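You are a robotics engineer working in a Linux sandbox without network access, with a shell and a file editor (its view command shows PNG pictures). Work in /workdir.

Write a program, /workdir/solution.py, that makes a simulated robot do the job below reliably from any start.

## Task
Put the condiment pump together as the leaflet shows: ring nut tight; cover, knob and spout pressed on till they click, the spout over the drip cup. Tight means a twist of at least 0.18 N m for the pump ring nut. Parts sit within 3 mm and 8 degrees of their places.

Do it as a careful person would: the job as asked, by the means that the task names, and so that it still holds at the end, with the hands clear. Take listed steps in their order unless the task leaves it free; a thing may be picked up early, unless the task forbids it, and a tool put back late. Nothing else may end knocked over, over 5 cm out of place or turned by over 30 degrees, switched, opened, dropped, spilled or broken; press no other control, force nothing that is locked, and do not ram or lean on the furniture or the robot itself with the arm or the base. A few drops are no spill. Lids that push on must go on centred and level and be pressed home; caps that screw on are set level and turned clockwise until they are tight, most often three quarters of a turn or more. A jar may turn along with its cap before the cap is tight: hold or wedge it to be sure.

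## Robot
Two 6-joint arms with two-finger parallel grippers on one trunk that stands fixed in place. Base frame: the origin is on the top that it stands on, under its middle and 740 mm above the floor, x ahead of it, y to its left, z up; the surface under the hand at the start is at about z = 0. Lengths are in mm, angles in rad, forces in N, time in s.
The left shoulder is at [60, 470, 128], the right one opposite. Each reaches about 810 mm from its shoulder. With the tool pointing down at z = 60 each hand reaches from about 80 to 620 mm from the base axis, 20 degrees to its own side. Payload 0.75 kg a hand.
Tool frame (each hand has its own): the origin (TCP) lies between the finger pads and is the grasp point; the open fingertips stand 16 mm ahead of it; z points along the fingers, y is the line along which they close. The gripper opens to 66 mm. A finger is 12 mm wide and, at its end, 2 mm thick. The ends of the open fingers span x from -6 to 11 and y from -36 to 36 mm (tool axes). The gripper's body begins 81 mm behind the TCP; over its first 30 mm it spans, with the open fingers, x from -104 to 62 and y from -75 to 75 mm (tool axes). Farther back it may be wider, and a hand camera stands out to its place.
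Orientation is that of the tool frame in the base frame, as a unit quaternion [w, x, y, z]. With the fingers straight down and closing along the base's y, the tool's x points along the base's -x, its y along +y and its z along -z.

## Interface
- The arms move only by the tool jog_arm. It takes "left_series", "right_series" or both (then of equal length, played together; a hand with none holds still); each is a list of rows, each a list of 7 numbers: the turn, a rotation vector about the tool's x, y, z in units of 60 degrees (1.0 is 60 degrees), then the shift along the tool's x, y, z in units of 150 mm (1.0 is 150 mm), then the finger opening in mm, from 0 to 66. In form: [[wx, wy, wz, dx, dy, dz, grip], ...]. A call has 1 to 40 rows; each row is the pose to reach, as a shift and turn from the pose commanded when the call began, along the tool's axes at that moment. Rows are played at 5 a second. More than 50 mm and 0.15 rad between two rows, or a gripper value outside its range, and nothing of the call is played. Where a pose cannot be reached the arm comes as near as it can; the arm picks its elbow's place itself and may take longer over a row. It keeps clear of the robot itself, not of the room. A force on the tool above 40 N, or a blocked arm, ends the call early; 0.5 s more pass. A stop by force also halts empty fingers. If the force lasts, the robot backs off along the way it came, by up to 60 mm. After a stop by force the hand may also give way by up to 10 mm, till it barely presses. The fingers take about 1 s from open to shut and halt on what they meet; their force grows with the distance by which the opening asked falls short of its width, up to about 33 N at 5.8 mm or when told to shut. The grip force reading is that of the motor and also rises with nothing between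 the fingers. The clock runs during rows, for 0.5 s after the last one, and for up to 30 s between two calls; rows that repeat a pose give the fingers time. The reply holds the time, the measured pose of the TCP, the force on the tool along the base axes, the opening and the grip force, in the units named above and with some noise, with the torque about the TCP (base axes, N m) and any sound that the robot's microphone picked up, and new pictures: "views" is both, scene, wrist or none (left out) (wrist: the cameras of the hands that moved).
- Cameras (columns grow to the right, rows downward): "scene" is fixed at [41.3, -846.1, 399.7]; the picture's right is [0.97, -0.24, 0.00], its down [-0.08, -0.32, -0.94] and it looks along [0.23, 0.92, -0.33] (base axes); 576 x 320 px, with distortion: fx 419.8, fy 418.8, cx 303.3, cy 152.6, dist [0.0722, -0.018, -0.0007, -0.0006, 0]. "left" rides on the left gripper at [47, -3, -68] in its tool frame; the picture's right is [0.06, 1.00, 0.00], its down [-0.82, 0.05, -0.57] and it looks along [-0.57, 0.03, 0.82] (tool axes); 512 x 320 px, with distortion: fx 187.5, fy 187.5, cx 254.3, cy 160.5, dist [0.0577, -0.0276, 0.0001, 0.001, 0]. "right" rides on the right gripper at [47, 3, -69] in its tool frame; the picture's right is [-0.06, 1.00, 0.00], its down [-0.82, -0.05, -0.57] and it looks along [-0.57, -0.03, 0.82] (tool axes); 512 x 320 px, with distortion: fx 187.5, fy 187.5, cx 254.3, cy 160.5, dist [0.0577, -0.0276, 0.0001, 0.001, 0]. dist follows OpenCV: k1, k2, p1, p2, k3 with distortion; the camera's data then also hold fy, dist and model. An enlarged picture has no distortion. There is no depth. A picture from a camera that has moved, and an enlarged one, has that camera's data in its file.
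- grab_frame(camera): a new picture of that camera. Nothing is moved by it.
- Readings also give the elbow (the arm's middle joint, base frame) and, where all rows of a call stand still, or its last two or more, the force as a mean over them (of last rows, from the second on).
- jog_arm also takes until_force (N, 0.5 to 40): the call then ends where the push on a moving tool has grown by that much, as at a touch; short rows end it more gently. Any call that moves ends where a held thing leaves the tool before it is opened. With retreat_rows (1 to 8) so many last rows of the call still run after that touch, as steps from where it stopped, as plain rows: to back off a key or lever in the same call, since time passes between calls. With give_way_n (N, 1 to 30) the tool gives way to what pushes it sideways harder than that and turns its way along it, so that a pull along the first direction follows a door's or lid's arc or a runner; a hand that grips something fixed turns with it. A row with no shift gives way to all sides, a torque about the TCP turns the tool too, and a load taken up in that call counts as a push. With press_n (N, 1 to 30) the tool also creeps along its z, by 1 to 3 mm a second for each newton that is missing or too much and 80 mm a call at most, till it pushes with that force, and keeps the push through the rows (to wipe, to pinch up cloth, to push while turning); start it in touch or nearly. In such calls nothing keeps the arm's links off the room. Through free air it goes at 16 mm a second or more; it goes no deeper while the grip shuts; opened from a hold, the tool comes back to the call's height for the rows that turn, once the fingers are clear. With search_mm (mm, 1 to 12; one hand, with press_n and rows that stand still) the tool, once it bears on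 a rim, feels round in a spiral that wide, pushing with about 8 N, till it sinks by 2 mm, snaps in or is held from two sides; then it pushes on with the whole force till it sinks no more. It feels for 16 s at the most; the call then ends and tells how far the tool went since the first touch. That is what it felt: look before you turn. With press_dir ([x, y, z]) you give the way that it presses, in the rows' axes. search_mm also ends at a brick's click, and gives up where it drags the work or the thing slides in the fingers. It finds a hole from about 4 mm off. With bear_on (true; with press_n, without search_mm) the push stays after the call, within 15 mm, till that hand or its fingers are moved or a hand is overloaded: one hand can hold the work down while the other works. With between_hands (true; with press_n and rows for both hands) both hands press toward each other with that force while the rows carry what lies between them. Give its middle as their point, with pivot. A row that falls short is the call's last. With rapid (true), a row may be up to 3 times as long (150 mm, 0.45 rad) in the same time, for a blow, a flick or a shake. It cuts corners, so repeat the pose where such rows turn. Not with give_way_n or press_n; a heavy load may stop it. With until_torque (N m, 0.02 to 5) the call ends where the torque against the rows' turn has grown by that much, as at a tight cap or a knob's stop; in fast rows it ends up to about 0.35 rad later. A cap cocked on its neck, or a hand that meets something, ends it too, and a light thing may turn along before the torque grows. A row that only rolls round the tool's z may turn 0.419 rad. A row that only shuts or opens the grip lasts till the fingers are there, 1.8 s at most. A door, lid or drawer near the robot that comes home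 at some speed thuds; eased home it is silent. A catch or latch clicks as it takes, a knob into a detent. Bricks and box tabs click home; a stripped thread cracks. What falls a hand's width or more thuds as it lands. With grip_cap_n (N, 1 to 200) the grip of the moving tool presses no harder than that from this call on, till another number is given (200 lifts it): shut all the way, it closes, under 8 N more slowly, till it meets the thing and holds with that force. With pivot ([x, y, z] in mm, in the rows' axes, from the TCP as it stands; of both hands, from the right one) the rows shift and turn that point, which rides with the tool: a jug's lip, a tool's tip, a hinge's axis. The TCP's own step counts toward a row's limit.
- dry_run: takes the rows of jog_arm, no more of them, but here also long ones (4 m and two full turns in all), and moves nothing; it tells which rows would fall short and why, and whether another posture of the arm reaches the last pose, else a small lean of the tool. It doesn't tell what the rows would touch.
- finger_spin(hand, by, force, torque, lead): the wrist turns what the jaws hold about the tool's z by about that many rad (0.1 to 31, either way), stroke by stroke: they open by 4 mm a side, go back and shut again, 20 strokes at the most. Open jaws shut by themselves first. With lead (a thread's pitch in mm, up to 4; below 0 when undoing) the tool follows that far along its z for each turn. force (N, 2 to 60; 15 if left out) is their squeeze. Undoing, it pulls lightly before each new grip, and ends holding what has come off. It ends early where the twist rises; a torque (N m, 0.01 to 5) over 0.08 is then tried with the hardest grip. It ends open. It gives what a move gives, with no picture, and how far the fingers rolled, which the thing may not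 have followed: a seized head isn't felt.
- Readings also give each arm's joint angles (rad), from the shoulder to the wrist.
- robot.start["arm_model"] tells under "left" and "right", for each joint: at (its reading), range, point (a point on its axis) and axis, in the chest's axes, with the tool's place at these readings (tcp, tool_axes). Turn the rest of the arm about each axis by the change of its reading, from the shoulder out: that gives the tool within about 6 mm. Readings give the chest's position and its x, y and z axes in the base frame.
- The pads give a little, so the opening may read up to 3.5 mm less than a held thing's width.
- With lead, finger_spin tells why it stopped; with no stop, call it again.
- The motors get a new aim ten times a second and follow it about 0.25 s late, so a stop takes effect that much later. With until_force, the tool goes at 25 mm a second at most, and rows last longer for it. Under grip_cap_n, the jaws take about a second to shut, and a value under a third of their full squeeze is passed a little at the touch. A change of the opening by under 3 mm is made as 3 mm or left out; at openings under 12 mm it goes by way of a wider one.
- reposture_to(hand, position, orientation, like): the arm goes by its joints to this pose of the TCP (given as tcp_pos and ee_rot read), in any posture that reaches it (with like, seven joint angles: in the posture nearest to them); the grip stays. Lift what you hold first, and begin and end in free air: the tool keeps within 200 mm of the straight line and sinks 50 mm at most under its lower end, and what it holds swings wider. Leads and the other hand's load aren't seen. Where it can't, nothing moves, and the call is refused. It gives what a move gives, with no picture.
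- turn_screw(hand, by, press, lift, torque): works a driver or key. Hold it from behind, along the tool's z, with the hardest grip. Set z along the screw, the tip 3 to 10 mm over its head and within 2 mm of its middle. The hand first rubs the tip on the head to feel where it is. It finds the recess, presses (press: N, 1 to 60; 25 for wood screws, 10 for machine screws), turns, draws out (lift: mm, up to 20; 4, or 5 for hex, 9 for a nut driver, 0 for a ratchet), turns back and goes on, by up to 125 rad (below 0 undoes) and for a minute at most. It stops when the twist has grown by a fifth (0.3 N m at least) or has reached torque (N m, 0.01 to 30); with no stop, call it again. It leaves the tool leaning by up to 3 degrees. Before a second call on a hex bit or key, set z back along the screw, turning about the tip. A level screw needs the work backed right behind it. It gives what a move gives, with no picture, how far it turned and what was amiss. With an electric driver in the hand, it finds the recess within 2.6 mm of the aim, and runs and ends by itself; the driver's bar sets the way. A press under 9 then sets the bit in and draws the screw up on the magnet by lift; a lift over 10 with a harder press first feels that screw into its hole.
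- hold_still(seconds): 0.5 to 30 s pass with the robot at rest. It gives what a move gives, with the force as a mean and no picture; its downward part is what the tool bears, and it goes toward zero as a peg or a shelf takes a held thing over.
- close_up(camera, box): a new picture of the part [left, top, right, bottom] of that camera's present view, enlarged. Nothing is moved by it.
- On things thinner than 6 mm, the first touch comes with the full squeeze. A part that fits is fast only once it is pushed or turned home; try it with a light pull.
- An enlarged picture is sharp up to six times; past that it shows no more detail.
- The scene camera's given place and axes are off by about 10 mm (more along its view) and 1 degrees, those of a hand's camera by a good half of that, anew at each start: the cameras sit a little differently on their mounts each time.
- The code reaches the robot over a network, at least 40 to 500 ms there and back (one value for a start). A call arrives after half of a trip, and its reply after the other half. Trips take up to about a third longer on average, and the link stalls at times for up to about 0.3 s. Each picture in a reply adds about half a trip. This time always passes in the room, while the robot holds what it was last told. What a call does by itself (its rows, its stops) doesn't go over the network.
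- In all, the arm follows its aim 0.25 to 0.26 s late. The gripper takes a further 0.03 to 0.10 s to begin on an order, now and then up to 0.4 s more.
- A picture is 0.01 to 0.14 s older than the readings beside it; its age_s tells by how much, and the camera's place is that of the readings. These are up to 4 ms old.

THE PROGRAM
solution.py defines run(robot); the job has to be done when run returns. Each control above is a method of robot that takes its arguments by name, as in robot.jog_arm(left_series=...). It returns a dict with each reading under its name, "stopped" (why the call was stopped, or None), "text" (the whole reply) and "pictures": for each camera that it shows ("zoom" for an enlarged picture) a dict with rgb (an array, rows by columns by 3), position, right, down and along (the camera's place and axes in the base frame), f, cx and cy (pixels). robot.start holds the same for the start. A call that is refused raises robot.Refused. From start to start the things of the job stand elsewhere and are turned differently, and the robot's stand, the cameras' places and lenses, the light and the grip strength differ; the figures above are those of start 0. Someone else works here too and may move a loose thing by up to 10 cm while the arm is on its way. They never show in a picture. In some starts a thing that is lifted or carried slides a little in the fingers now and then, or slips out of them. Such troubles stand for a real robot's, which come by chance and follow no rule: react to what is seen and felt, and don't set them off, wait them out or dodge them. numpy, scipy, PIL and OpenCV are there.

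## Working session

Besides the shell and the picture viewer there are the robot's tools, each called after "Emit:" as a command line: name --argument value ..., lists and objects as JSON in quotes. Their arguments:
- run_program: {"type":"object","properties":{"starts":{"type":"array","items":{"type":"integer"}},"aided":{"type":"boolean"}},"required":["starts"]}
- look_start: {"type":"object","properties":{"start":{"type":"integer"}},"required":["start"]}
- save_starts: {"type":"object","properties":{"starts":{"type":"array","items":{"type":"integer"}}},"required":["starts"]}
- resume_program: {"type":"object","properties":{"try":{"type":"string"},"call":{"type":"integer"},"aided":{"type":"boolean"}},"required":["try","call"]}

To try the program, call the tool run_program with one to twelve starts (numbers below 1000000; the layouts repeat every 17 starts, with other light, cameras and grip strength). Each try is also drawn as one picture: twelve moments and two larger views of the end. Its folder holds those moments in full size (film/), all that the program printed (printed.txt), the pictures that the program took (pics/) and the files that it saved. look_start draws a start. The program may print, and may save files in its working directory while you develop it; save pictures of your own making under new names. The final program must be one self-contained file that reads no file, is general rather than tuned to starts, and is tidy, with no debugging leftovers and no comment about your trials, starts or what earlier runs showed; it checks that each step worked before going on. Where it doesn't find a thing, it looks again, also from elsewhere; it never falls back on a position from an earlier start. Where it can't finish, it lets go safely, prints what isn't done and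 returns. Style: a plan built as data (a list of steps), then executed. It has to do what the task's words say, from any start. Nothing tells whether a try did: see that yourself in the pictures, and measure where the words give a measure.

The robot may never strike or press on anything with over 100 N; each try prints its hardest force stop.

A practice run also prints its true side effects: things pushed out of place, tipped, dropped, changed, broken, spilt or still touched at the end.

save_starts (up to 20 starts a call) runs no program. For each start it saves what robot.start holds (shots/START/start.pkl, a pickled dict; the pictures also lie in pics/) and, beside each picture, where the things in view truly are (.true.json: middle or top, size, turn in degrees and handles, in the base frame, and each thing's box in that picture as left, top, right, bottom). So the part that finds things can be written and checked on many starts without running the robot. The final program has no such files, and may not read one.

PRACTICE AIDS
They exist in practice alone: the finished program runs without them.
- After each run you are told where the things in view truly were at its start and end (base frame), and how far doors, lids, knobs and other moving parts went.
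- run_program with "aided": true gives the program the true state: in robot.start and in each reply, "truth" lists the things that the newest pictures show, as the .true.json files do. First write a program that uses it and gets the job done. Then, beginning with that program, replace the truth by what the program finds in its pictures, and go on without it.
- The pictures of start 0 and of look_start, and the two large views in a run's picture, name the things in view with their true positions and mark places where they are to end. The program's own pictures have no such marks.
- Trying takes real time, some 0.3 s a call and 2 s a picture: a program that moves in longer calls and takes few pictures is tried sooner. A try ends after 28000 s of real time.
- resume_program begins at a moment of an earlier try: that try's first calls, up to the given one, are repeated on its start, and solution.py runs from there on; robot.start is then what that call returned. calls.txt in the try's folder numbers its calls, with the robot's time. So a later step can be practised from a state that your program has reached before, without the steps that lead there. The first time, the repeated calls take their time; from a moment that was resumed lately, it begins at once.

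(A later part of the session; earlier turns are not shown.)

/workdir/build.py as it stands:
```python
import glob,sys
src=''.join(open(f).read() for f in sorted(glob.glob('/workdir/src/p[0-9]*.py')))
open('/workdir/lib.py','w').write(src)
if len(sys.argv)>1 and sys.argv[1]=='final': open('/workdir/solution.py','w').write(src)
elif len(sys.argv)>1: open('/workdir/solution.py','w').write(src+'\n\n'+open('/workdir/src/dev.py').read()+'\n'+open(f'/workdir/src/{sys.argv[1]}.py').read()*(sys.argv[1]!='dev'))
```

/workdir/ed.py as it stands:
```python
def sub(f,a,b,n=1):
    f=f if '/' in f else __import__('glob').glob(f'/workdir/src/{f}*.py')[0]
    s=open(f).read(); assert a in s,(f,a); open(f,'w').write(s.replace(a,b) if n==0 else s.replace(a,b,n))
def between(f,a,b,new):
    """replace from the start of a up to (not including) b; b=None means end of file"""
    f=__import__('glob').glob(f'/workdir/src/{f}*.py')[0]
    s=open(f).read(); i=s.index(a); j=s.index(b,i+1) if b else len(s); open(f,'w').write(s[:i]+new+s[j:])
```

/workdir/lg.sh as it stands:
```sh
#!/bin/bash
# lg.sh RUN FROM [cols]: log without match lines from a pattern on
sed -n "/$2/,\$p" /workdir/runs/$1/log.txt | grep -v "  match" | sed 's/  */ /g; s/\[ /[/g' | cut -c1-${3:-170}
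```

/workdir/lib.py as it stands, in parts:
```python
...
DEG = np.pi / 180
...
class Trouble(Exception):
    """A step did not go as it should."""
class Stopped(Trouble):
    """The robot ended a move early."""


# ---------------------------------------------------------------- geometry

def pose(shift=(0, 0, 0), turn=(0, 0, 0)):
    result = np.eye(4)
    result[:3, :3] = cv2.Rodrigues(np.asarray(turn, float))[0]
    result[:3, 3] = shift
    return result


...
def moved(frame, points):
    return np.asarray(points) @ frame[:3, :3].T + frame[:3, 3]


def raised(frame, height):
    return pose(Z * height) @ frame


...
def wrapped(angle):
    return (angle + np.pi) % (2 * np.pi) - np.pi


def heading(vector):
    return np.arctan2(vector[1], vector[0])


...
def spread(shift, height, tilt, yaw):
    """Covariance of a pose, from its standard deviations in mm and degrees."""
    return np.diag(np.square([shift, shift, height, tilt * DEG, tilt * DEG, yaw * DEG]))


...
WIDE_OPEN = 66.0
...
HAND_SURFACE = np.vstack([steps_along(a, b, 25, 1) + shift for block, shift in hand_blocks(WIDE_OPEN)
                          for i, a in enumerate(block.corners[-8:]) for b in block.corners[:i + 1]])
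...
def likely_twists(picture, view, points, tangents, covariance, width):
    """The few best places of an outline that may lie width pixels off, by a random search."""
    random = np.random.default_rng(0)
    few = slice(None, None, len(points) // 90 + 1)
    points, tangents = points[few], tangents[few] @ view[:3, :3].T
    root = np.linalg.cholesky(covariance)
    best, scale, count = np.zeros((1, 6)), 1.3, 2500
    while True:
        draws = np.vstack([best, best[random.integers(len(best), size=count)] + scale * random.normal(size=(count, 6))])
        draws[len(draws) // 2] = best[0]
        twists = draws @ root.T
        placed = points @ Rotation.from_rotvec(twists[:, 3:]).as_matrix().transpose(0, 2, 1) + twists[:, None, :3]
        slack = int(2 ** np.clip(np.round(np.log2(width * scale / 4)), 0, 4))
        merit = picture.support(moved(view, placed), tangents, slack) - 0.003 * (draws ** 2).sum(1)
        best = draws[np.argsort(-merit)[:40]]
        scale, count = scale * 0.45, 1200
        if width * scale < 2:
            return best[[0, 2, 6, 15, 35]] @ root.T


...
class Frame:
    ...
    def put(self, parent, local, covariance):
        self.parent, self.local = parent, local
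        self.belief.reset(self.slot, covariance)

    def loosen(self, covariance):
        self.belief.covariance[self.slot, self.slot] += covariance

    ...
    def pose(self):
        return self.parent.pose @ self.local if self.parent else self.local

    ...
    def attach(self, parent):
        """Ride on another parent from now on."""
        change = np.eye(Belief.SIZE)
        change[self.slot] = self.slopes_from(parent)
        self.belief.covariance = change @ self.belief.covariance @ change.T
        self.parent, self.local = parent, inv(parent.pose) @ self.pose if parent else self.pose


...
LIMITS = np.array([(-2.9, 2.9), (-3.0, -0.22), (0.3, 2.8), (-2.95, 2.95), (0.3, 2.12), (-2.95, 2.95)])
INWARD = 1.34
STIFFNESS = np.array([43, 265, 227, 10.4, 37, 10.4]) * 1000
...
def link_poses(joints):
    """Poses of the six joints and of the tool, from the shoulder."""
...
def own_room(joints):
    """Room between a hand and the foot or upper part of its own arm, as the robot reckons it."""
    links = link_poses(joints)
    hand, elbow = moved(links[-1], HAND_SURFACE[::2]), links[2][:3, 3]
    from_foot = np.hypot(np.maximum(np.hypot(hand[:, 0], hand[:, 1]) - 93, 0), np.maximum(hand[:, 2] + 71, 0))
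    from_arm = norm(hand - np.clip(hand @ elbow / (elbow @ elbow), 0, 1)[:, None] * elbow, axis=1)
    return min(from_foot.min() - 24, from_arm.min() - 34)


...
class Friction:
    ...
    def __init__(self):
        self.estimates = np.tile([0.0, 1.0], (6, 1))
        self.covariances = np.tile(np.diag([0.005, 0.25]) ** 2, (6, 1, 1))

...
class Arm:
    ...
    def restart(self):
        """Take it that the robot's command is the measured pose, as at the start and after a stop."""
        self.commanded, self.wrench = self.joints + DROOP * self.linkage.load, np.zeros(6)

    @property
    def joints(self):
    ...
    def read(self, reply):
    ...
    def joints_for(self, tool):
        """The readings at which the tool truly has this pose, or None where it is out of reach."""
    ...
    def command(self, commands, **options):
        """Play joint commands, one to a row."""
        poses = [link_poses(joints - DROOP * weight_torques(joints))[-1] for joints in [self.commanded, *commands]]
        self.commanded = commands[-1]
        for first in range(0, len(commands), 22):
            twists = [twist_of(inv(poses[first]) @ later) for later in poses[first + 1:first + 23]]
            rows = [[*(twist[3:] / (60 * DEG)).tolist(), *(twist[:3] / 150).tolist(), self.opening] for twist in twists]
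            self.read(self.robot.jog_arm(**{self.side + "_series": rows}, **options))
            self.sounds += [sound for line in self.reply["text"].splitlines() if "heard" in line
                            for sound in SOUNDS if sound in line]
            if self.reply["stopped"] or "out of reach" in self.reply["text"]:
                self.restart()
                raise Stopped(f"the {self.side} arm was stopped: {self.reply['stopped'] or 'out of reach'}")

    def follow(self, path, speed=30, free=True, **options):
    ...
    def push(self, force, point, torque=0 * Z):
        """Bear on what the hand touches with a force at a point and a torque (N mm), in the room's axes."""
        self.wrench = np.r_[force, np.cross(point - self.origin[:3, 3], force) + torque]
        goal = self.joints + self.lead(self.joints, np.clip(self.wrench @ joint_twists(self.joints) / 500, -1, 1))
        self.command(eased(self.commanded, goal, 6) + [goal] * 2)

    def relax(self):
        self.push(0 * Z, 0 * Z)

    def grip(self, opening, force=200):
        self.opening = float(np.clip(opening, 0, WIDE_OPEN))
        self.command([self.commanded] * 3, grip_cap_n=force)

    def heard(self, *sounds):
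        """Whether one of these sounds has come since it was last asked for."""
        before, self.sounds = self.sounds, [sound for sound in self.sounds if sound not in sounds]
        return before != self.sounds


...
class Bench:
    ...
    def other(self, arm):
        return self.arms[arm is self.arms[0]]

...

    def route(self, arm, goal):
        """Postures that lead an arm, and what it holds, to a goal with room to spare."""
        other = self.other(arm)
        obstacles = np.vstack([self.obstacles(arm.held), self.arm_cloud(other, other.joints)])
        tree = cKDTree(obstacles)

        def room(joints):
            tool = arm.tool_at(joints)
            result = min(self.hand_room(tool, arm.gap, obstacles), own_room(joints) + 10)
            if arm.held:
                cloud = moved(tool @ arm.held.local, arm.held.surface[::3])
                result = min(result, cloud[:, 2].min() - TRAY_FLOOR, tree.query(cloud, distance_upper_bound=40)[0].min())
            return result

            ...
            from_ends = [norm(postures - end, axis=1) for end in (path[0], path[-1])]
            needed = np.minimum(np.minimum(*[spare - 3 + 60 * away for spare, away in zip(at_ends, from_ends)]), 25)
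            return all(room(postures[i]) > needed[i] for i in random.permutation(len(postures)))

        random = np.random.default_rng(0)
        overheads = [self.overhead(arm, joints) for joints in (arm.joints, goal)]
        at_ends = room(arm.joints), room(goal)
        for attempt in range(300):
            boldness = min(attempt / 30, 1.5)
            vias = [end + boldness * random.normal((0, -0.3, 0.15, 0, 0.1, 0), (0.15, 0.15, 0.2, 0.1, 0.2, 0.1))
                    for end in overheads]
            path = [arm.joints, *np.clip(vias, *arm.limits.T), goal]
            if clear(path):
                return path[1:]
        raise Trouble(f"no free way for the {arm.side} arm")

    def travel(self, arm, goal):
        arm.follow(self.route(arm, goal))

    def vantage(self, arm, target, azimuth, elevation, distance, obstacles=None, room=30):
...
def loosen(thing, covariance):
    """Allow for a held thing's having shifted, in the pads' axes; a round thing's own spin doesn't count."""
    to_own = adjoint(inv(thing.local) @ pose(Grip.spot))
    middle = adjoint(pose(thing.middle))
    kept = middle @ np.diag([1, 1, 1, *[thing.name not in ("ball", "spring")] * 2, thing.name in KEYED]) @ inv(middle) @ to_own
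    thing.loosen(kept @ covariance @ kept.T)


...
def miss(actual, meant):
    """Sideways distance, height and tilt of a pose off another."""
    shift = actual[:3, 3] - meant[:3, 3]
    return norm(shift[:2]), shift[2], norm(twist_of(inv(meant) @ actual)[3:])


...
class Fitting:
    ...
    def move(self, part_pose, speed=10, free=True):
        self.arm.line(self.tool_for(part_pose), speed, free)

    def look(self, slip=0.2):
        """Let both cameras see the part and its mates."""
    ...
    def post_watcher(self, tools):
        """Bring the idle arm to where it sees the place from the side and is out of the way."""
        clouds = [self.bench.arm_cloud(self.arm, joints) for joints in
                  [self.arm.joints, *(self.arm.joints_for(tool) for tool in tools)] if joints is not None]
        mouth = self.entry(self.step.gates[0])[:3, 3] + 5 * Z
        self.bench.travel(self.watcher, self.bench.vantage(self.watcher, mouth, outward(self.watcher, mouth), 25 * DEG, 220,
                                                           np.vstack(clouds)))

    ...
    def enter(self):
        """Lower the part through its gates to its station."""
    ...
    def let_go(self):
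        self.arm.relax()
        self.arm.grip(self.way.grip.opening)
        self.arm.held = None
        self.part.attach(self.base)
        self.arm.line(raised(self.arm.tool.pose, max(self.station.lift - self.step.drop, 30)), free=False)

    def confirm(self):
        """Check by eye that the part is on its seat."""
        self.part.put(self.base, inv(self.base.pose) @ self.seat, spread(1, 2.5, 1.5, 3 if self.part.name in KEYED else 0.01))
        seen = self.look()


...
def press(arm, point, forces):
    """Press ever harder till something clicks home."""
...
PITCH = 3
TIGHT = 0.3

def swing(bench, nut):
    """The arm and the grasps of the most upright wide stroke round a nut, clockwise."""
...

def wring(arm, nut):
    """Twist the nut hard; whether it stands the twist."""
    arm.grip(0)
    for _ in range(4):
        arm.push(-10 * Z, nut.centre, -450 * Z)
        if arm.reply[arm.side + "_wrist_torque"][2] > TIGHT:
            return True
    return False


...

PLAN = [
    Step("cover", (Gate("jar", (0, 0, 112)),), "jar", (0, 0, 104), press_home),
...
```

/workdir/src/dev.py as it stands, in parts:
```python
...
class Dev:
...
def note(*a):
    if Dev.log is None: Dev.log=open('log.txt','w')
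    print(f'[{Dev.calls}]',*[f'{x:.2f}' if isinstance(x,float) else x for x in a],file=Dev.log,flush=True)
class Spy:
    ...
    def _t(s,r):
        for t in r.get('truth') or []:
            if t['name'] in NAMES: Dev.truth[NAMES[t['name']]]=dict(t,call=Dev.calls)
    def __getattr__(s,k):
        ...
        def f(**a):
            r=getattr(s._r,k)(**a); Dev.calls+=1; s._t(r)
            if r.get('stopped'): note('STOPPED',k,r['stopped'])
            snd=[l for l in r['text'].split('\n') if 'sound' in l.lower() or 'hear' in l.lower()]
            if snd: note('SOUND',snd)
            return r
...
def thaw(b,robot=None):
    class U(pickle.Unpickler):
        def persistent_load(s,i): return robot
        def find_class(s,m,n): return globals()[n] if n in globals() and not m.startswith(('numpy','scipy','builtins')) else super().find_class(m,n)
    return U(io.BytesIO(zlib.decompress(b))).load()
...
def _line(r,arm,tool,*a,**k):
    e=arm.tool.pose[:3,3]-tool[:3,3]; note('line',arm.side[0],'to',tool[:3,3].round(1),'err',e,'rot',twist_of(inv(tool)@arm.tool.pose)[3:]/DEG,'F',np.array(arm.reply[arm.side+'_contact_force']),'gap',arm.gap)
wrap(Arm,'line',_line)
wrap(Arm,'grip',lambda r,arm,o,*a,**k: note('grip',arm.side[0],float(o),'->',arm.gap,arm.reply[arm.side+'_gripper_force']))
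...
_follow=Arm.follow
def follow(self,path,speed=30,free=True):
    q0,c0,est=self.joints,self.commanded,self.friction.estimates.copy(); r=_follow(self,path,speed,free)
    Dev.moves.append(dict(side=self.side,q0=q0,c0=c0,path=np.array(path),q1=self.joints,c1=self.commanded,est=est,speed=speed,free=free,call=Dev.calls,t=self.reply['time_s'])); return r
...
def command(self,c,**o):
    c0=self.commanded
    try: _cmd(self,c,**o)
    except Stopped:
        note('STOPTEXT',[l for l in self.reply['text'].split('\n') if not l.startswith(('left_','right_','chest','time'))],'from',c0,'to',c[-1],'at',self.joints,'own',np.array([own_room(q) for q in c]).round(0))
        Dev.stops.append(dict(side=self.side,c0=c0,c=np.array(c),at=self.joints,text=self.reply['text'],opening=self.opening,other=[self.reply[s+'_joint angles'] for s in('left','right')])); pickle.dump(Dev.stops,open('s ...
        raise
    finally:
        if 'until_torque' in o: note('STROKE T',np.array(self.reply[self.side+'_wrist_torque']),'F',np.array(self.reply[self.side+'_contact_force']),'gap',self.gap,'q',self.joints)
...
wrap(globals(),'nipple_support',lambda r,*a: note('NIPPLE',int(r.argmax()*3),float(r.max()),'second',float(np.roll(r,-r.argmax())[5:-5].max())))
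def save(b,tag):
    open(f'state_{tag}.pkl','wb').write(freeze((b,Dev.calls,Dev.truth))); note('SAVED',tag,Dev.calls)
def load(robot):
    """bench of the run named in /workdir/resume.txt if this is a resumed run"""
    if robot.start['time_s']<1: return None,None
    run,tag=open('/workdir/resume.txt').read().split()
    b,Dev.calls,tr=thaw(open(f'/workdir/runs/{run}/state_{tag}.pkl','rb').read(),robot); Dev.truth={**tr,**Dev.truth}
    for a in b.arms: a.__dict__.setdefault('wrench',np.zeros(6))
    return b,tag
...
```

```bash
cd /workdir && for s in 4 2; do grep -A1 STOPTEXT runs/031_start$s/log.txt | sed 's/  */ /g' | cut -c1-1300; done; python - <<'EOF'
from lib import *
import pickle
np.set_printoptions(suppress=True,precision=2,linewidth=150)
for s in (4,2):
    d=pickle.load(open(f'/workdir/runs/031_start{s}/stops.pkl','rb'))[0]
    print(d['other'])
    for q in d['c']:
        L=link_poses(q); P=L[-1]
        hand=moved(pose((60,470,128))@P,HAND_SURFACE)
        print(q, (P[:3,3]+(60,470,128)).round(0),'wrist',(L[3][:3,3]+(60,470,128)).round(0), 'pole',norm(hand[:,:2],axis=1).min().round(0))
EOF
```

```text
[89] STOPTEXT ["left hand out of reach, approached as far as the arm can: row 11 (row 11: the arm would meet the robot's body; short by 4.0 mm and 0.017 rad)", "left joints allow a turn about the tool's z of: [2.967, -2.967]"] from [-0.9 -1.92 2.04 0.07 1.25 -0.01] to [-1.34 -2.02 2.1 0.05 1.3 0.02] at [-1.34 -2.03 2.09 0.06 1.3 -0. ] own [150. 150. 149. 147. 144. 140. 137. 134. 131. 128. 128. 128. 128. 128. 129.]
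[89] Traceback (most recent call last):
[101] STOPTEXT ["left hand out of reach, approached as far as the arm can: row 15 (row 15: the arm would meet the robot's body; short by 5.0 mm and 0.017 rad)", "left joints allow a turn about the tool's z of: [0.0, -1.92]"] from [-1.33 -2.06 2.11 -0.03 1.32 -0.04] to [ 0.53 -2.65 2.27 -0.26 1.94 1.35] at [ 0.45 -2.58 2.25 -0.25 1.89 1.32] own [129. 129. 128. 126. 122. 118. 115. 111. 108. 105. 102. 100. 97. 94. 92. 90. 88. 86. 84. 81. 77. 73. 70. 66. 63. 59. 56. 53. 50. 47. 44. 41. 38.
 35. 33. 30. 28. 26. 23. 22. 21. 21. 21. 21. 22.]
[[1.337, -0.651, 0.0, 2.285, -0.065, 1.299, 0.002], [0.414, -0.162, 0.0, 1.805, -0.042, 1.494, -1.473]]
[-0.9  -1.92  2.04  0.07  1.25 -0.02] [215. 296. 185.] wrist [179. 319. 380.] pole 277.0
[-0.9  -1.92  2.04  0.07  1.25 -0.02] [215. 296. 185.] wrist [179. 319. 380.] pole 277.0
[-0.92 -1.93  2.04  0.07  1.25 -0.02] [211. 294. 185.] wrist [175. 318. 380.] pole 274.0
[-0.97 -1.94  2.05  0.07  1.26 -0.01] [201. 290. 185.] wrist [167. 315. 380.] pole 265.0
[-1.03 -1.95  2.06  0.07  1.27 -0.01] [186. 285. 185.] wrist [155. 312. 380.] pole 254.0
[-1.09 -1.97  2.07  0.07  1.27 -0.  ] [172. 281. 184.] wrist [143. 310. 380.] pole 246.0
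[-1.16 -1.98  2.08  0.06  1.28  0.  ] [157. 278. 184.] wrist [131. 308. 380.] pole 234.0
[-1.22 -2.    2.09  0.06  1.29  0.01] [143. 276. 184.] wrist [119. 308. 379.] pole 219.0
[-1.28 -2.01  2.1   0.06  1.3   0.01] [129. 275. 183.] wrist [108. 308. 379.] pole 207.0
[-1.33 -2.02  2.1   0.05  1.3   0.02] [119. 275. 183.] wrist [100. 309. 379.] pole 201.0
[-1.35 -2.02  2.1   0.05  1.3   0.02] [115. 275. 183.] wrist [ 97. 309. 379.] pole 198.0
[-1.35 -2.02  2.1   0.05  1.3   0.02] [115. 275. 183.] wrist [ 97. 309. 379.] pole 198.0
[-1.35 -2.02  2.1   0.05  1.3   0.02] [115. 275. 183.] wrist [ 97. 309. 379.] pole 198.0
[-1.35 -2.02  2.1   0.05  1.3   0.02] [115. 275. 183.] wrist [ 97. 309. 379.] pole 198.0
[-1.34 -2.02  2.1   0.05  1.3   0.02] [116. 273. 184.] wrist [ 98. 308. 380.] pole 198.0
[[-0.445, -1.206, 0.0, 2.442, 0.25, 1.892, -1.314], [0.375, -0.154, 0.0, 1.78, 0.007, 1.499, -1.501]]
[-1.33 -2.06  2.11 -0.03  1.31 -0.04] [103. 277. 188.] wrist [ 98. 318. 383.] pole 204.0
[-1.33 -2.06  2.11 -0.03  1.31 -0.04] [103. 277. 188.] wrist [ 98. 318. 383.] pole 204.0
[-1.31 -2.06  2.11 -0.03  1.32 -0.03] [105. 279. 188.] wrist [100. 320. 384.] pole 207.0
[-1.28 -2.07  2.11 -0.03  1.33 -0.  ] [109. 284. 189.] wrist [104. 324. 384.] pole 214.0
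[-1.23 -2.09  2.12 -0.04  1.35  0.04] [116. 291. 190.] wrist [110. 330. 386.] pole 223.0
[-1.18 -2.11  2.12 -0.04  1.37  0.07] [121. 299. 191.] wrist [115. 337. 387.] pole 233.0
[-1.13 -2.12  2.13 -0.05  1.38  0.11] [127. 306. 191.] wrist [120. 344. 388.] pole 242.0
[-1.08 -2.14  2.13 -0.06  1.4   0.15] [131. 314. 192.] wrist [124. 351. 388.] pole 251.0
[-1.03 -2.15  2.13 -0.06  1.42  0.19] [135. 321. 193.] wrist [128. 358. 389.] pole 260.0
[-0.98 -2.17  2.14 -0.07  1.43  0.22] [138. 329. 194.] wrist [131. 365. 390.] pole 269.0
[-0.93 -2.19  2.14 -0.08  1.45  0.26] [141. 337. 194.] wrist [134. 372. 391.] pole 277.0
[-0.88 -2.2   2.15 -0.08  1.47  0.3 ] [143. 344. 195.] wrist [136. 379. 391.] pole 286.0
[-0.83 -2.22  2.15 -0.09  1.49  0.34] [145. 351. 195.] wrist [138. 386. 392.] pole 293.0
[-0.78 -2.24  2.16 -0.1   1.5   0.37] [146. 359. 196.] wrist [139. 393. 392.] pole 301.0
[-0.73 -2.25  2.16 -0.1   1.52  0.41] [147. 366. 196.] wrist [140. 399. 393.] pole 308.0
[-0.68 -2.27  2.17 -0.11  1.54  0.45] [147. 372. 196.] wrist [140. 406. 393.] pole 314.0
[-0.63 -2.28  2.17 -0.11  1.55  0.49] [147. 379. 197.] wrist [139. 413. 393.] pole 321.0
[-0.58 -2.3   2.17 -0.12  1.57  0.53] [147. 385. 197.] wrist [139. 419. 394.] pole 327.0
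[-0.53 -2.32  2.18 -0.13  1.59  0.56] [146. 391. 197.] wrist [138. 425. 394.] pole 332.0
[-0.48 -2.33  2.18 -0.13  1.6   0.6 ] [144. 397. 197.] wrist [136. 431. 394.] pole 337.0
[-0.42 -2.35  2.19 -0.14  1.62  0.64] [143. 402. 197.] wrist [134. 436. 394.] pole 342.0
[-0.37 -2.36  2.19 -0.15  1.64  0.68] [141. 407. 197.] wrist [132. 442. 394.] pole 346.0
[-0.32 -2.38  2.2  -0.15  1.66  0.71] [138. 412. 197.] wrist [130. 447. 394.] pole 350.0
[-0.27 -2.4   2.2  -0.16  1.67  0.75] [136. 416. 197.] wrist [127. 451. 394.] pole 354.0
[-0.22 -2.41  2.21 -0.16  1.69  0.79] [133. 420. 197.] wrist [124. 455. 394.] pole 357.0
[-0.17 -2.43  2.21 -0.17  1.71  0.83] [130. 423. 197.] wrist [120. 459. 393.] pole 359.0
[-0.12 -2.45  2.21 -0.18  1.72  0.86] [127. 426. 197.] wrist [117. 463. 393.] pole 362.0
[-0.07 -2.46  2.22 -0.18  1.74  0.9 ] [124. 429. 196.] wrist [113. 466. 392.] pole 364.0
[-0.02 -2.48  2.22 -0.19  1.76  0.94] [121. 431. 196.] wrist [110. 469. 392.] pole 365.0
[ 0.03 -2.49  2.23 -0.2   1.77  0.98] [118. 433. 196.] wrist [106. 471. 392.] pole 366.0
[ 0.08 -2.51  2.23 -0.2   1.79  1.01] [115. 435. 195.] wrist [102. 473. 391.] pole 367.0
[ 0.13 -2.53  2.24 -0.21  1.81  1.05] [112. 436. 195.] wrist [ 98. 475. 390.] pole 368.0
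[ 0.18 -2.54  2.24 -0.22  1.83  1.09] [109. 437. 194.] wrist [ 93. 476. 390.] pole 368.0
[ 0.23 -2.56  2.25 -0.22  1.84  1.13] [106. 437. 194.] wrist [ 89. 477. 389.] pole 368.0
[ 0.28 -2.57  2.25 -0.23  1.86  1.16] [103. 437. 193.] wrist [ 85. 477. 388.] pole 367.0
[ 0.33 -2.59  2.25 -0.23  1.88  1.2 ] [100. 437. 192.] wrist [ 81. 477. 387.] pole 367.0
[ 0.38 -2.61  2.26 -0.24  1.89  1.24] [ 97. 436. 192.] wrist [ 78. 477. 386.] pole 366.0
[ 0.43 -2.62  2.26 -0.25  1.91  1.28] [ 95. 435. 191.] wrist [ 74. 476. 385.] pole 364.0
[ 0.48 -2.64  2.27 -0.25  1.93  1.31] [ 92. 434. 190.] wrist [ 70. 475. 384.] pole 363.0
[ 0.51 -2.65  2.27 -0.26  1.94  1.34] [ 91. 433. 189.] wrist [ 68. 474. 384.] pole 362.0
[ 0.53 -2.65  2.27 -0.26  1.95  1.35] [ 90. 432. 189.] wrist [ 67. 474. 383.] pole 361.0
[ 0.53 -2.65  2.27 -0.26  1.95  1.35] [ 90. 432. 189.] wrist [ 67. 474. 383.] pole 361.0
[ 0.53 -2.65  2.27 -0.26  1.95  1.35] [ 90. 432. 189.] wrist [ 67. 474. 383.] pole 361.0
[ 0.53 -2.65  2.27 -0.26  1.95  1.35] [ 90. 432. 189.] wrist [ 67. 474. 383.] pole 361.0
[ 0.53 -2.65  2.27 -0.26  1.94  1.35] [ 91. 433. 191.] wrist [ 66. 474. 385.] pole 361.0
```

```bash
cd /workdir && cat > /tmp/e.py <<'EOF'
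from ed import *
sub('p3','INWARD = 1.34','INWARD = 1.29')
sub('p3','from_arm.min() - 34','from_arm.min() - 50')
sub('p1','''    """The robot ended a move early."""
''','''    """The robot ended a move early."""


class FellShort(Trouble):
    """The robot did not take an arm all the way, to keep it clear of itself."""
''')
sub('p3','''            if self.reply["stopped"] or "out of reach" in self.reply["text"]:
                self.restart()
                raise Stopped(f"the {self.side} arm was stopped: {self.reply['stopped'] or 'out of reach'}")
''','''            if self.reply["stopped"]:
                self.restart()
                raise Stopped(f"the {self.side} arm was stopped: {self.reply['stopped']}")
            if "out of reach" in self.reply["text"]:
                self.restart()
                raise FellShort(f"the {self.side} arm fell short")
''')
sub('p3','''self.linkage.load, np.zeros(6)
''','''self.linkage.load, np.zeros(6)
        self.friction.covariances[:, 0, 0] += 0.006 ** 2
''')
sub('p3','np.diag([0.005, 0.25]) ** 2','np.diag([0, 0.25]) ** 2')
sub('p4','def route(self, arm, goal):','def route(self, arm, goal, caution=0):')
sub('p4','own_room(joints) + 10)\n            if arm.held','own_room(joints) + 10 - 15 * caution)\n            if arm.held')
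sub('p4','        random = np.random.default_rng(0)\n        overheads','        random = np.random.default_rng(caution)\n        overheads')
sub('p4','boldness = min(attempt / 30, 1.5)','boldness = min(attempt / 30 + caution / 2, 1.5)')
sub('p4','''        arm.follow(self.route(arm, goal))
''','''        for caution in range(3):
            try:
                return arm.follow(self.route(arm, goal, caution))
            except FellShort:
                if np.abs(arm.joints - goal).max() < 0.12:
                    return
        raise Trouble(f"the {arm.side} arm does not get through")
''')
sub('/workdir/src/dev.py','    except Stopped:','    except Trouble:')
sub('/workdir/src/dev.py',",'own',np.array([own_room(q) for q in c]).round(0))",",'own',min(own_room(q) for q in c))")
EOF
python /tmp/e.py; python build.py x7 && python -c "import solution"
```

```text
(no output)
```

Emit:
run_program --starts '[4,2]' --aided true

```text
start 4: the program ran to its end; ended at 840 s after 461 calls; force stops 0; side effects: pump nut is still touched; picture: runs/032_start4/film.png
truly, at the start (base frame, mm): pump jar middle [337.0, -45.0, 56.0], turned -79.0 degrees; pump barrel middle [451.0, 316.0, 62.0], turned 5.0 degrees; valve ball middle [204.0, 390.0, 11.0], turned -145.0 degrees; pump spring middle [287.0, 435.0, 32.0], turned 30.0 degrees; pump plunger middle [382.0, -220.0, 49.0], turned 90.0 degrees; portion collar middle [294.0, -261.0, 12.0], turned -153.0 degrees; drip cup middle [447.0, -402.0, 19.0], turned -31.0 degrees; pump cover middle [219.0, 290.0, 20.0], turned -90.0 degrees; pump ring nut middle [240.0, -196.0, 17.0], turned -48.0 degrees; pump knob middle [207.0, -327.0, 18.0], turned -2.0 degrees; pump spout middle [344.0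, -369.0, 30.0], turned -110.0 degrees; condiment pump leaflet middle [597.0, 10.0, 133.0], turned -90.0 degrees; green drying tray middle [327.0, -295.0, 8.0], turned -90.0 degrees; blue drying tray middle [327.0, 315.0, 15.0], turned -90.0 degrees
truly, at the end (base frame, mm): pump jar middle [336.0, -45.0, 56.0], turned -79.0 degrees; pump barrel middle [371.0, -39.0, 89.0], turned -15.0 degrees; valve ball middle [371.0, -39.0, 41.0], turned 102.0 degrees; pump spring middle [370.0, -40.0, 81.0], turned 39.0 degrees; pump plunger middle [371.0, -39.0, 153.0], turned 131.0 degrees; portion collar middle [294.0, -261.0, 12.0], turned -153.0 degrees; drip cup middle [447.0, -402.0, 19.0], turned -31.0 degrees; pump cover middle [371.0, -38.0, 120.0], turned -80.0 degrees; pump ring nut middle [371.0, -38.0, 148.0], turned -128.0 degrees; pump knob middle [207.0, -327.0, 18.0], turned -2.0 degrees; pump spout middle [344.0, -369.0, 30.0], turned -110.0 degrees; condiment pump leaflet middle [597.0, 10.0, 133.0], turned -90.0 degrees; green drying tray middle [327.0, -295.0, 8.0], turned -90.0 degrees; blue drying tray middle [327.0, 315.0, 15.0], turned -90.0 degrees
EXC TypeError("follow() got an unexpected keyword argument 'until_torque'")
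end 461 453

start 2: the program ran to its end; ended at 895 s after 438 calls; force stops 0; side effects: pump nut is still touched; picture: runs/032_start2/film.png
truly, at the start (base frame, mm): pump jar middle [328.0, 14.0, 56.0], turned -99.0 degrees; pump barrel middle [433.0, 417.0, 62.0], turned 41.0 degrees; valve ball middle [138.0, 314.0, 7.0], turned -171.0 degrees; pump spring middle [392.0, 263.0, 32.0], turned 41.0 degrees; pump plunger middle [382.0, -220.0, 49.0], turned 90.0 degrees; portion collar middle [466.0, -213.0, 12.0], turned 138.0 degrees; drip cup middle [296.0, -271.0, 19.0], turned -40.0 degrees; pump cover middle [242.0, 282.0, 20.0], turned 65.0 degrees; pump ring nut middle [274.0, -184.0, 17.0], turned -128.0 degrees; pump knob middle [97.0, -270.0, 14.0], turned 50.0 degrees; pump spout middle [344.0, -369.0, 30.0], turned -110.0 degrees; condiment pump leaflet middle [597.0, 10.0, 133.0], turned -90.0 degrees; green drying tray middle [327.0, -295.0, 8.0], turned -90.0 degrees; blue drying tray middle [327.0, 315.0, 15.0], turned -90.0 degrees
truly, at the end (base frame, mm): pump jar middle [328.0, 15.0, 56.0], turned -99.0 degrees; pump barrel middle [363.0, 9.0, 89.0], turned -58.0 degrees; valve ball middle [363.0, 9.0, 41.0], turned 4.0 degrees; pump spring middle [363.0, 9.0, 81.0], turned 10.0 degrees; pump plunger middle [363.0, 9.0, 153.0], turned 111.0 degrees; portion collar middle [466.0, -213.0, 12.0], turned 138.0 degrees; drip cup middle [296.0, -271.0, 19.0], turned -40.0 degrees; pump cover middle [363.0, 9.0, 120.0], turned -99.0 degrees; pump ring nut middle [363.0, 9.0, 148.0], turned -135.0 degrees; pump knob middle [97.0, -270.0, 14.0], turned 50.0 degrees; pump spout middle [344.0, -369.0, 30.0],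 turned -110.0 degrees; condiment pump leaflet middle [597.0, 10.0, 133.0], turned -90.0 degrees; green drying tray middle [327.0, -295.0, 8.0], turned -90.0 degrees; blue drying tray middle [327.0, 315.0, 15.0], turned -90.0 degrees
EXC TypeError("follow() got an unexpected keyword argument 'until_torque'")
end 438 454
```

```bash
cd /workdir && cat > /tmp/e.py <<'EOF'
from ed import *
D='/workdir/src/dev.py'
sub(D,'def follow(self,path,speed=30,free=True):','def follow(self,path,speed=30,free=True,**o):')
sub(D,'r=_follow(self,path,speed,free)','r=_follow(self,path,speed,free,**o)')
sub(D,"r=getattr(s._r,k)(**a); Dev.calls+=1; s._t(r)","r=getattr(s._r,k)(**a); Dev.calls+=1; s._t(r); Dev.last=r")
sub(D,"note('SAVED',tag,Dev.calls)","note('SAVED',tag,Dev.calls); open('states.txt','a').write(f'{tag} {Dev.calls} {key(Dev.last)}\\n')")
sub(D,"def save(b,tag):","def key(r): return str(r.get('time_s'))\ndef save(b,tag):")
sub(D,"""    run,tag=open('/workdir/resume.txt').read().split()
""","""    import glob
    if robot.start.get('time_s') is None: note(robot.start.keys())
    pos=np.array(robot.start['left_tcp_pos']+robot.start['right_tcp_pos']) if 'left_tcp_pos' in robot.start else None
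    opts=[]
    for line in open('/workdir/resume.txt'):
        run,tag=line.split(); b=thaw(open(f'/workdir/runs/{run}/state_{tag}.pkl','rb').read(),robot)[0]
        opts.append((sum(norm(np.subtract(a.reply[a.side+'_tcp_pos'],robot.start[a.side+'_tcp_pos'])) for a in b.arms),run,tag))
    _,run,tag=min(opts); note('LOAD',min(opts))
""")
EOF
python /tmp/e.py; python build.py x7 && python -c "import solution"; grep -E "SAVED plunger|NIPPLE|STOPTEXT|TROUBLE" runs/032*/log.txt | cut -c1-250; printf "032_start4 plunger\n032_start2 plunger\n" > resume.txt
```

```text
runs/032_start2/log.txt:[139] NIPPLE 336 0.65 second 0.23
runs/032_start2/log.txt:[142] NIPPLE 336 0.92 second 0.36
runs/032_start2/log.txt:[377] SAVED plunger 377
runs/032_start4/log.txt:[142] NIPPLE 180 0.62 second 0.23
runs/032_start4/log.txt:[145] NIPPLE 183 0.61 second 0.24
runs/032_start4/log.txt:[152] TROUBLE the cover has moved
runs/032_start4/log.txt:[155] NIPPLE 150 0.56 second 0.39
runs/032_start4/log.txt:[158] NIPPLE 147 0.84 second 0.33
runs/032_start4/log.txt:[164] NIPPLE 183 0.65 second 0.25
runs/032_start4/log.txt:[167] NIPPLE 183 0.70 second 0.27
runs/032_start4/log.txt:[400] SAVED plunger 400
```

Emit:
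resume_program --try "032_start4" --call 400 --aided true

```text
start 4: the program ran to its end; ended at 1304 s after 216 calls; force stops 0; side effects: pump nut is still touched; picture: runs/033_start4/film.png
truly, at the start (base frame, mm): pump jar middle [337.0, -45.0, 56.0], turned -79.0 degrees; pump barrel middle [451.0, 316.0, 62.0], turned 5.0 degrees; valve ball middle [204.0, 390.0, 11.0], turned -145.0 degrees; pump spring middle [287.0, 435.0, 32.0], turned 30.0 degrees; pump plunger middle [382.0, -220.0, 49.0], turned 90.0 degrees; portion collar middle [294.0, -261.0, 12.0], turned -153.0 degrees; drip cup middle [447.0, -402.0, 19.0], turned -31.0 degrees; pump cover middle [219.0, 290.0, 20.0], turned -90.0 degrees; pump ring nut middle [240.0, -196.0, 17.0], turned -48.0 degrees; pump knob middle [207.0, -327.0, 18.0], turned -2.0 degrees; pump spout middle [344.0, -369.0, 30.0], turned -110.0 degrees; condiment pump leaflet middle [597.0, 10.0, 133.0], turned -90.0 degrees; green drying tray middle [327.0, -295.0, 8.0], turned -90.0 degrees; blue drying tray middle [327.0, 315.0, 15.0], turned -90.0 degrees
truly, at the end (base frame, mm): pump jar middle [324.0, 17.0, 66.0], turned -104.0 degrees; valve ball middle [357.0, 5.0, 52.0], turned 78.0 degrees; pump spring middle [358.0, 13.0, 91.0], turned 13.0 degrees; pump plunger middle [363.0, 29.0, 161.0], turned 105.0 degrees; portion collar middle [294.0, -261.0, 12.0], turned -153.0 degrees; drip cup middle [447.0, -402.0, 19.0], turned -31.0 degrees; pump cover middle [361.0, 22.0, 129.0], turned -104.0 degrees; pump ring nut middle [362.0, 26.0, 147.0], turned -180.0 degrees; pump knob middle [207.0, -327.0, 18.0], turned -2.0 degrees; pump spout middle [344.0, -369.0, 30.0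], turned -110.0 degrees; condiment pump leaflet middle [597.0, 10.0, 133.0], turned -90.0 degrees; green drying tray middle [327.0, -295.0, 8.0], turned -90.0 degrees; blue drying tray middle [327.0, 315.0, 15.0], turned -90.0 degrees
EXC FellShort('the right arm fell short')
end 616 584
```

```bash
cd /workdir && ./lg.sh 033_start4 SWING 200 | grep -vE "grip r|push r \[0. 0. 0.\]|line r" | sed "s/\['plunger', 'barrel', 'nut'\]//; s/\['barrel', 'plunger', 'nut'\]//" | cut -c1-175 | head -90
```

```text
[453] SWING right 6.00
[454] travel l [300. 96. 254.] q [-1.02 -1.59 1.79 0.04 0.46 0.01] err [-1. 3. -10. 15. 6. -18.]
[457] travel r [372. -36. 170.] q [0.93 -0.72 0.6 0.04 1.66 -1.02] err [1. 2. 1. -2. 3. -5.]
[459] REL ['nut', 'plunger'] nut [-0.37 0.47 9.36 -0.1 0.02 0.11] [135.0, 160.0] 0 age 0 jar [372.61 -38.23 0.01] [-79.0, -79.0]
[464] push r [-0. -0. -6.] tcp [372.45 -35.95 160.66] F [-1.73 -1.99 8.06] T [0.16 0.06 -0.03] lag [-2. 25. 30. 3. -6. -0.]
[468] STROKE T [-0.28 0.12 -0.04] F [5.4 6.9 8.5] gap 50.20 q [0.99 -0.73 0.66 -0.13 1.61 1.13]
[474] REL ['nut', 'plunger'] nut [-0.46 0.42 7.86 -0.11 0. 0.12] [134.0, 159.0] 0 age 0 jar [372.49 -38.26 0.01] [-79.0, -79.0]
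[476] push r [-0. -0. -6.] tcp [371.61 -34.82 158.5 ] F [-4.36 -5.19 8.71] T [0.18 0.06 -0.01] lag [-2. 24. 34. 1. -9. -0.]
[480] STROKE T [0. -0.19 0.07] F [-0.1 -2.8 0.4] gap 50.20 q [0.99 -0.74 0.67 -0.13 1.6 1.12]
[486] REL ['nut', 'plunger'] nut [-0.45 0.43 6.72 -0.13 0.01 0.13] [133.0, 158.0] 0 age 0 jar [372.93 -38.68 0. ] [-80.0, -80.0]
[491] push r [-0. -0. -6.] tcp [372.01 -36.03 157.96] F [-1.97 -2.96 9.4 ] T [0.33 -0.04 0.01] lag [0. 31. 26. 1. -1. 1.]
[495] STROKE T [-0.17 0.09 -0.02] F [5.6 6.4 9. ] gap 50.20 q [0.99 -0.74 0.67 -0.14 1.6 1.13]
[501] REL ['nut', 'plunger'] nut [-0.48 0.44 5.62 -0.15 0. 0.14] [132.0, 157.0] 0 age 0 jar [373.19 -38.8 0.01] [-80.0, -80.0]
[503] push r [-0. -0. -6.] tcp [372.12 -35.18 155.54] F [5.58 6.41 16.43] T [-0.25 0.16 0.03] lag [-0. 26. 33. 0. -6. -4.]
[507] STROKE T [-0.37 0.24 -0.01] F [7.8 9.5 10.8] gap 50.00 q [0.99 -0.73 0.67 -0.13 1.6 1.12]
[513] REL ['nut', 'plunger'] nut [-0.49 0.43 4.63 -0.13 0. 0.15] [131.0, 156.0] 0 age 0 jar [373.23 -38.84 0.01] [-80.0, -80.0]
[516] push r [-0. -0. -6.] tcp [373.42 -38.24 153.78] F [-3.69 -5.17 7.35] T [0.35 -0.1 0.02] lag [0. 25. 33. 1. -4. -2.]
[520] STROKE T [0.04 -0.08 0.03] F [-1.6 -3.2 1.6] gap 50.00 q [0.99 -0.73 0.68 -0.13 1.6 1.12]
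[526] REL ['nut', 'plunger'] nut [-0.57 0.42 3.59 -0.12 -0.01 0.16] [130.0, 155.0] 0 age 0 jar [373.3 -38.95 0.01] [-80.0, -80.0]
[528] push r [-0. -0. -6.] tcp [372.34 -36.46 154.53] F [6.38 7.92 15.97] T [-0.2 0.11 0.05] lag [-0. 30. 26. 0. 0. -3.]
[532] STROKE T [-0.4 0.25 0.01] F [7.4 11. 11.2] gap 49.80 q [0.99 -0.74 0.69 -0.13 1.59 1.12]
[538] REL ['nut', 'plunger'] nut [-0.56 0.46 2.64 -0.16 -0.03 0.17] [129.0, 154.0] 0 age 0 jar [373.27 -39.11 0.02] [-80.0, -80.0]
[540] push r [-0. -0. -6.] tcp [372.27 -35.22 151.73] F [6.61 8.34 15.53] T [-0.22 0.1 0.03] lag [-1. 29. 25. 3. 1. -3.]
[544] STROKE T [-0.36 0.26 0. ] F [7.9 9.6 10.1] gap 49.40 q [0.99 -0.74 0.69 -0.13 1.59 1.12]
[550] REL ['nut', 'plunger'] nut [-0.5 0.5 1.64 -0.17 -0.01 0.17] [128.0, 153.0] 0 age 0 jar [373.19 -38.98 0.03] [-80.0, -80.0]
[555] push r [-0. -0. -6.] tcp [371.99 -36.08 150.21] F [-2.41 -3.1 8. ] T [0.36 -0.08 0. ] lag [-0. 29. 26. 2. -1. 0.]
[559] STROKE T [-0.44 0.35 -0.04] F [8.2 10.7 11.1] gap 48.80 q [0.99 -0.74 0.7 -0.13 1.58 1.12]
[565] REL ['nut', 'plunger'] nut [-0.5 0.53 0.61 -0.15 -0.03 0.18] [127.0, 152.0] 0 age 0 jar [373.23 -39.21 0.04] [-80.0, -80.0]
[567] push r [-0. -0. -6.] tcp [372.22 -35.96 152.53] F [-4.52 -5.91 8.18] T [0.29 -0.04 0.02] lag [-2. 26. 34. 5. -9. -3.]
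[571] STROKE T [-0.25 0.09 0.06] F [4.4 3.6 8.4] gap 48.40 q [0.99 -0.74 0.69 -0.13 1.58 1.11]
[577] REL ['nut', 'plunger'] nut [-0.5 0.54 -0.47 -0.13 -0.03 0.18] [126.0, 151.0] 0 age 0 jar [373.25 -39.35 0.04] [-80.0, -80.0]
[579] push r [-0. -0. -6.] tcp [372.44 -36.76 150.94] F [6.1 7.82 17.21] T [-0.31 0.2 0. ] lag [-1. 35. 20. 4. 5. -1.]
[583] STROKE T [-0.17 0. 0.13] F [-7.4 7.6 4.3] gap 35.80 q [1.06 -0.74 0.71 -0.1 1.58 1.11]
[589] REL ['plunger'] nut [-0.49 0.55 -1.43 -0.13 -0.02 0.18] [126.0, 151.0] 0 age 0 jar [371.2 -40.01 0.05] [-105.0, -105.0]
[594] push r [-0. -0. -6.] tcp [374.95 -45.65 141.15] F [0.27 0.37 3.05] T [-0.07 0.03 0. ] lag [2. 17. 21. 5. -5. 1.]
[598] STROKE T [-0.07 0.16 0.08] F [5.7 3.6 8.9] gap 0.00 q [0.98 -0.75 0.73 -0.13 1.57 1.12]
[604] REL [] nut [-0.49 0.55 -2.43 -0.13 -0.02 0.18] [126.0, 151.0] 0 age 0 jar [371.2 -40.01 0.05] [-116.0, -116.0]
[610] push r [-0. -0. -6.] tcp [365.88 -40.89 156.26] F [4.92 -5.45 15.8 ] T [0.43 0.05 0.1 ] lag [47. 32. 28. 22. -12. 12.]
[614] STROKE T [0.12 -0.02 0.11] F [2.1 -3.7 9.8] gap 0.00 q [1.02 -0.75 0.72 -0.12 1.57 1.14]
[616] STOPTEXT ["right hand out of reach, approached as far as the arm can: row 1 (row 1: the arm can't take that pose from this posture; short by 0.0 mm and 0.052 rad)", "rig
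[616] Traceback (most recent call last):
 File "solution.py", line 1795, in run
 try: f(Spy(robot))
 ~^^^^^^^^^^^^
 File "solution.py", line 1871, in run
 step.finish(f)
 ~~~~~~~~~~~^^^
 File "solution.py", line 1670, in screw_tight
 turn_down(fit)
 ~~~~~~~~~^^^^^
 File "solution.py", line 1699, in turn_down
 arm.grip(WIDE_OPEN - 2)
 ~~~~~~~~^^^^^^^^^^^^^^^
 File "solution.py", line 1803, in g
 r=f(*a,**k); after(r,*a,**k); return r
 File "solution.py", line 811, in grip
 self.command([self.commanded] * 3, grip_cap_n=force)
 ~~~~~~~~~~~~^^^^^^^^^^^^^^^^^^^^^^^^^^^^^^^^^^^^^^^^
 File "solution.py", line 1824, in command
 try: _cmd(self,c,**o)
 ~~~~^^^^^^^^^^^^
 File "solution.py", line 773, in command
 raise FellShort(f"the {self.side} arm fell short")
soldev.FellShort: the right arm fell short
```

```bash
cd /workdir && cat > /tmp/e.py <<'EOF'
from ed import *
between('p8','def wring(','PLAN = [','''def stroke(fit, most):
    """Turn the gripped nut in short steps, pressing down so that the jar stays; whether it got tight."""
    arm, nut = fit.arm, fit.part
    arm.push(-12 * Z, nut.centre)
    while most > 0:
        angle = min(most, (20 if miss(nut.pose, fit.seat)[1] > 1.2 else 6) * DEG)
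        before = arm.tool.pose
        fit.move(pose(nut.pose[:3, 3], -Z * angle) @ pose(-nut.pose[:3, 3]) @ nut.pose, 20, False)
        most -= angle
        if arm.heard("pop") and not press(arm, nut.centre, (16, 20, 24)):
            raise Trouble("the cover has come off")
        if arm.reply[arm.side + "_wrist_torque"][2] > TIGHT:
            return True
    return False


def screw_tight(fit):
    fit.enter()
    fit.let_go()
    turn_down(fit)


def turn_down(fit):
    bench, nut = fit.bench, fit.part
    arm, grasps = swing(bench, nut)
    fit.arm, fit.watcher = arm, bench.other(arm)
    fit.post_watcher([pose(nut.pose[:3, 3]) @ grasp for grasp in grasps[::3]])
    arm.grip(WIDE_OPEN - 2)
    bench.travel(arm, arm.joints_for(pose(nut.pose[:3, 3] + 12 * Z) @ grasps[0]))
    for _ in range(14):
        fit.look()
        for _ in range(4):
            aside, above, _ = miss(arm.tool.pose, pose(nut.pose[:3, 3]) @ grasps[0])
            if aside > 1 or abs(above) > 2:
                arm.line(pose(nut.pose[:3, 3]) @ grasps[0])
        arm.grip(0)
        if abs(arm.gap - 49) > 4:
            raise Trouble("the fingers missed the nut")
        local, start = nut.local, arm.tool.pose
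        nut.attach(arm.tool)
        tight = stroke(fit, 120 * DEG)
        turn = wrapped(heading(start[:3, 1]) - heading(arm.tool.pose[:3, 1]))
        nut.put(fit.base, raised(local, -PITCH * turn / (2 * np.pi)), spread(0.3, 0.3, 0.2, 0.01))
        fit.jar.loosen(spread(2, 0, 0, 3))
        arm.relax()
        arm.grip(WIDE_OPEN - 2)
        if tight:
            break
        arm.follow([arm.joints_for(pose(nut.pose[:3, 3]) @ grasp) for grasp in grasps[::-1]], 20)
    arm.line(raised(arm.tool.pose, 40), free=False)
    fit.confirm()


''')
sub('p8','TIGHT = 0.3','TIGHT = 0.33')
sub('p8','        before = arm.tool.pose\n','')
D='/workdir/src/dev.py'
sub(D,"'gap',arm.gap)\nwrap(Arm,'line'","'gap',arm.gap,'Tz',arm.reply[arm.side+'_wrist_torque'][2])\nwrap(Arm,'line'")
EOF
python /tmp/e.py; python build.py x7 && python -c "import solution"
```

```text
(no output)
```

Emit:
resume_program --try "032_start4" --call 400 --aided true

```text
start 4: the program ran to its end; ended at 1554 s after 421 calls; force stops 0; side effects: none; picture: runs/034_start4/film.png
truly, at the start (base frame, mm): pump jar middle [337.0, -45.0, 56.0], turned -79.0 degrees; pump barrel middle [451.0, 316.0, 62.0], turned 5.0 degrees; valve ball middle [204.0, 390.0, 11.0], turned -145.0 degrees; pump spring middle [287.0, 435.0, 32.0], turned 30.0 degrees; pump plunger middle [382.0, -220.0, 49.0], turned 90.0 degrees; portion collar middle [294.0, -261.0, 12.0], turned -153.0 degrees; drip cup middle [447.0, -402.0, 19.0], turned -31.0 degrees; pump cover middle [219.0, 290.0, 20.0], turned -90.0 degrees; pump ring nut middle [240.0, -196.0, 17.0], turned -48.0 degrees; pump knob middle [207.0, -327.0, 18.0], turned -2.0 degrees; pump spout middle [344.0, -369.0, 30.0],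 turned -110.0 degrees; condiment pump leaflet middle [597.0, 10.0, 133.0], turned -90.0 degrees; green drying tray middle [327.0, -295.0, 8.0], turned -90.0 degrees; blue drying tray middle [327.0, 315.0, 15.0], turned -90.0 degrees
truly, at the end (base frame, mm): pump jar middle [336.0, -45.0, 56.0], turned -79.0 degrees; pump barrel middle [371.0, -40.0, 89.0], turned -15.0 degrees; pump plunger middle [371.0, -39.0, 153.0], turned 131.0 degrees; portion collar middle [371.0, -39.0, 159.0], turned -172.0 degrees; drip cup middle [273.0, -57.0, 27.0], turned -35.0 degrees; pump cover middle [371.0, -39.0, 120.0], turned -80.0 degrees; pump ring nut middle [371.0, -39.0, 139.0], turned -152.0 degrees; pump knob middle [371.0, -39.0, 202.0], turned -81.0 degrees; pump spout middle [301.0, -52.0, 145.0], turned -79.0 degrees; condiment pump leaflet middle [597.0, 10.0, 133.0], turned -90.0 degrees; green drying tray middle [327.0, -295.0, 8.0], turned -90.0 degrees; blue drying tray middle [327.0, 315.0, 15.0], turned -90.0 degrees
end 821 414
```

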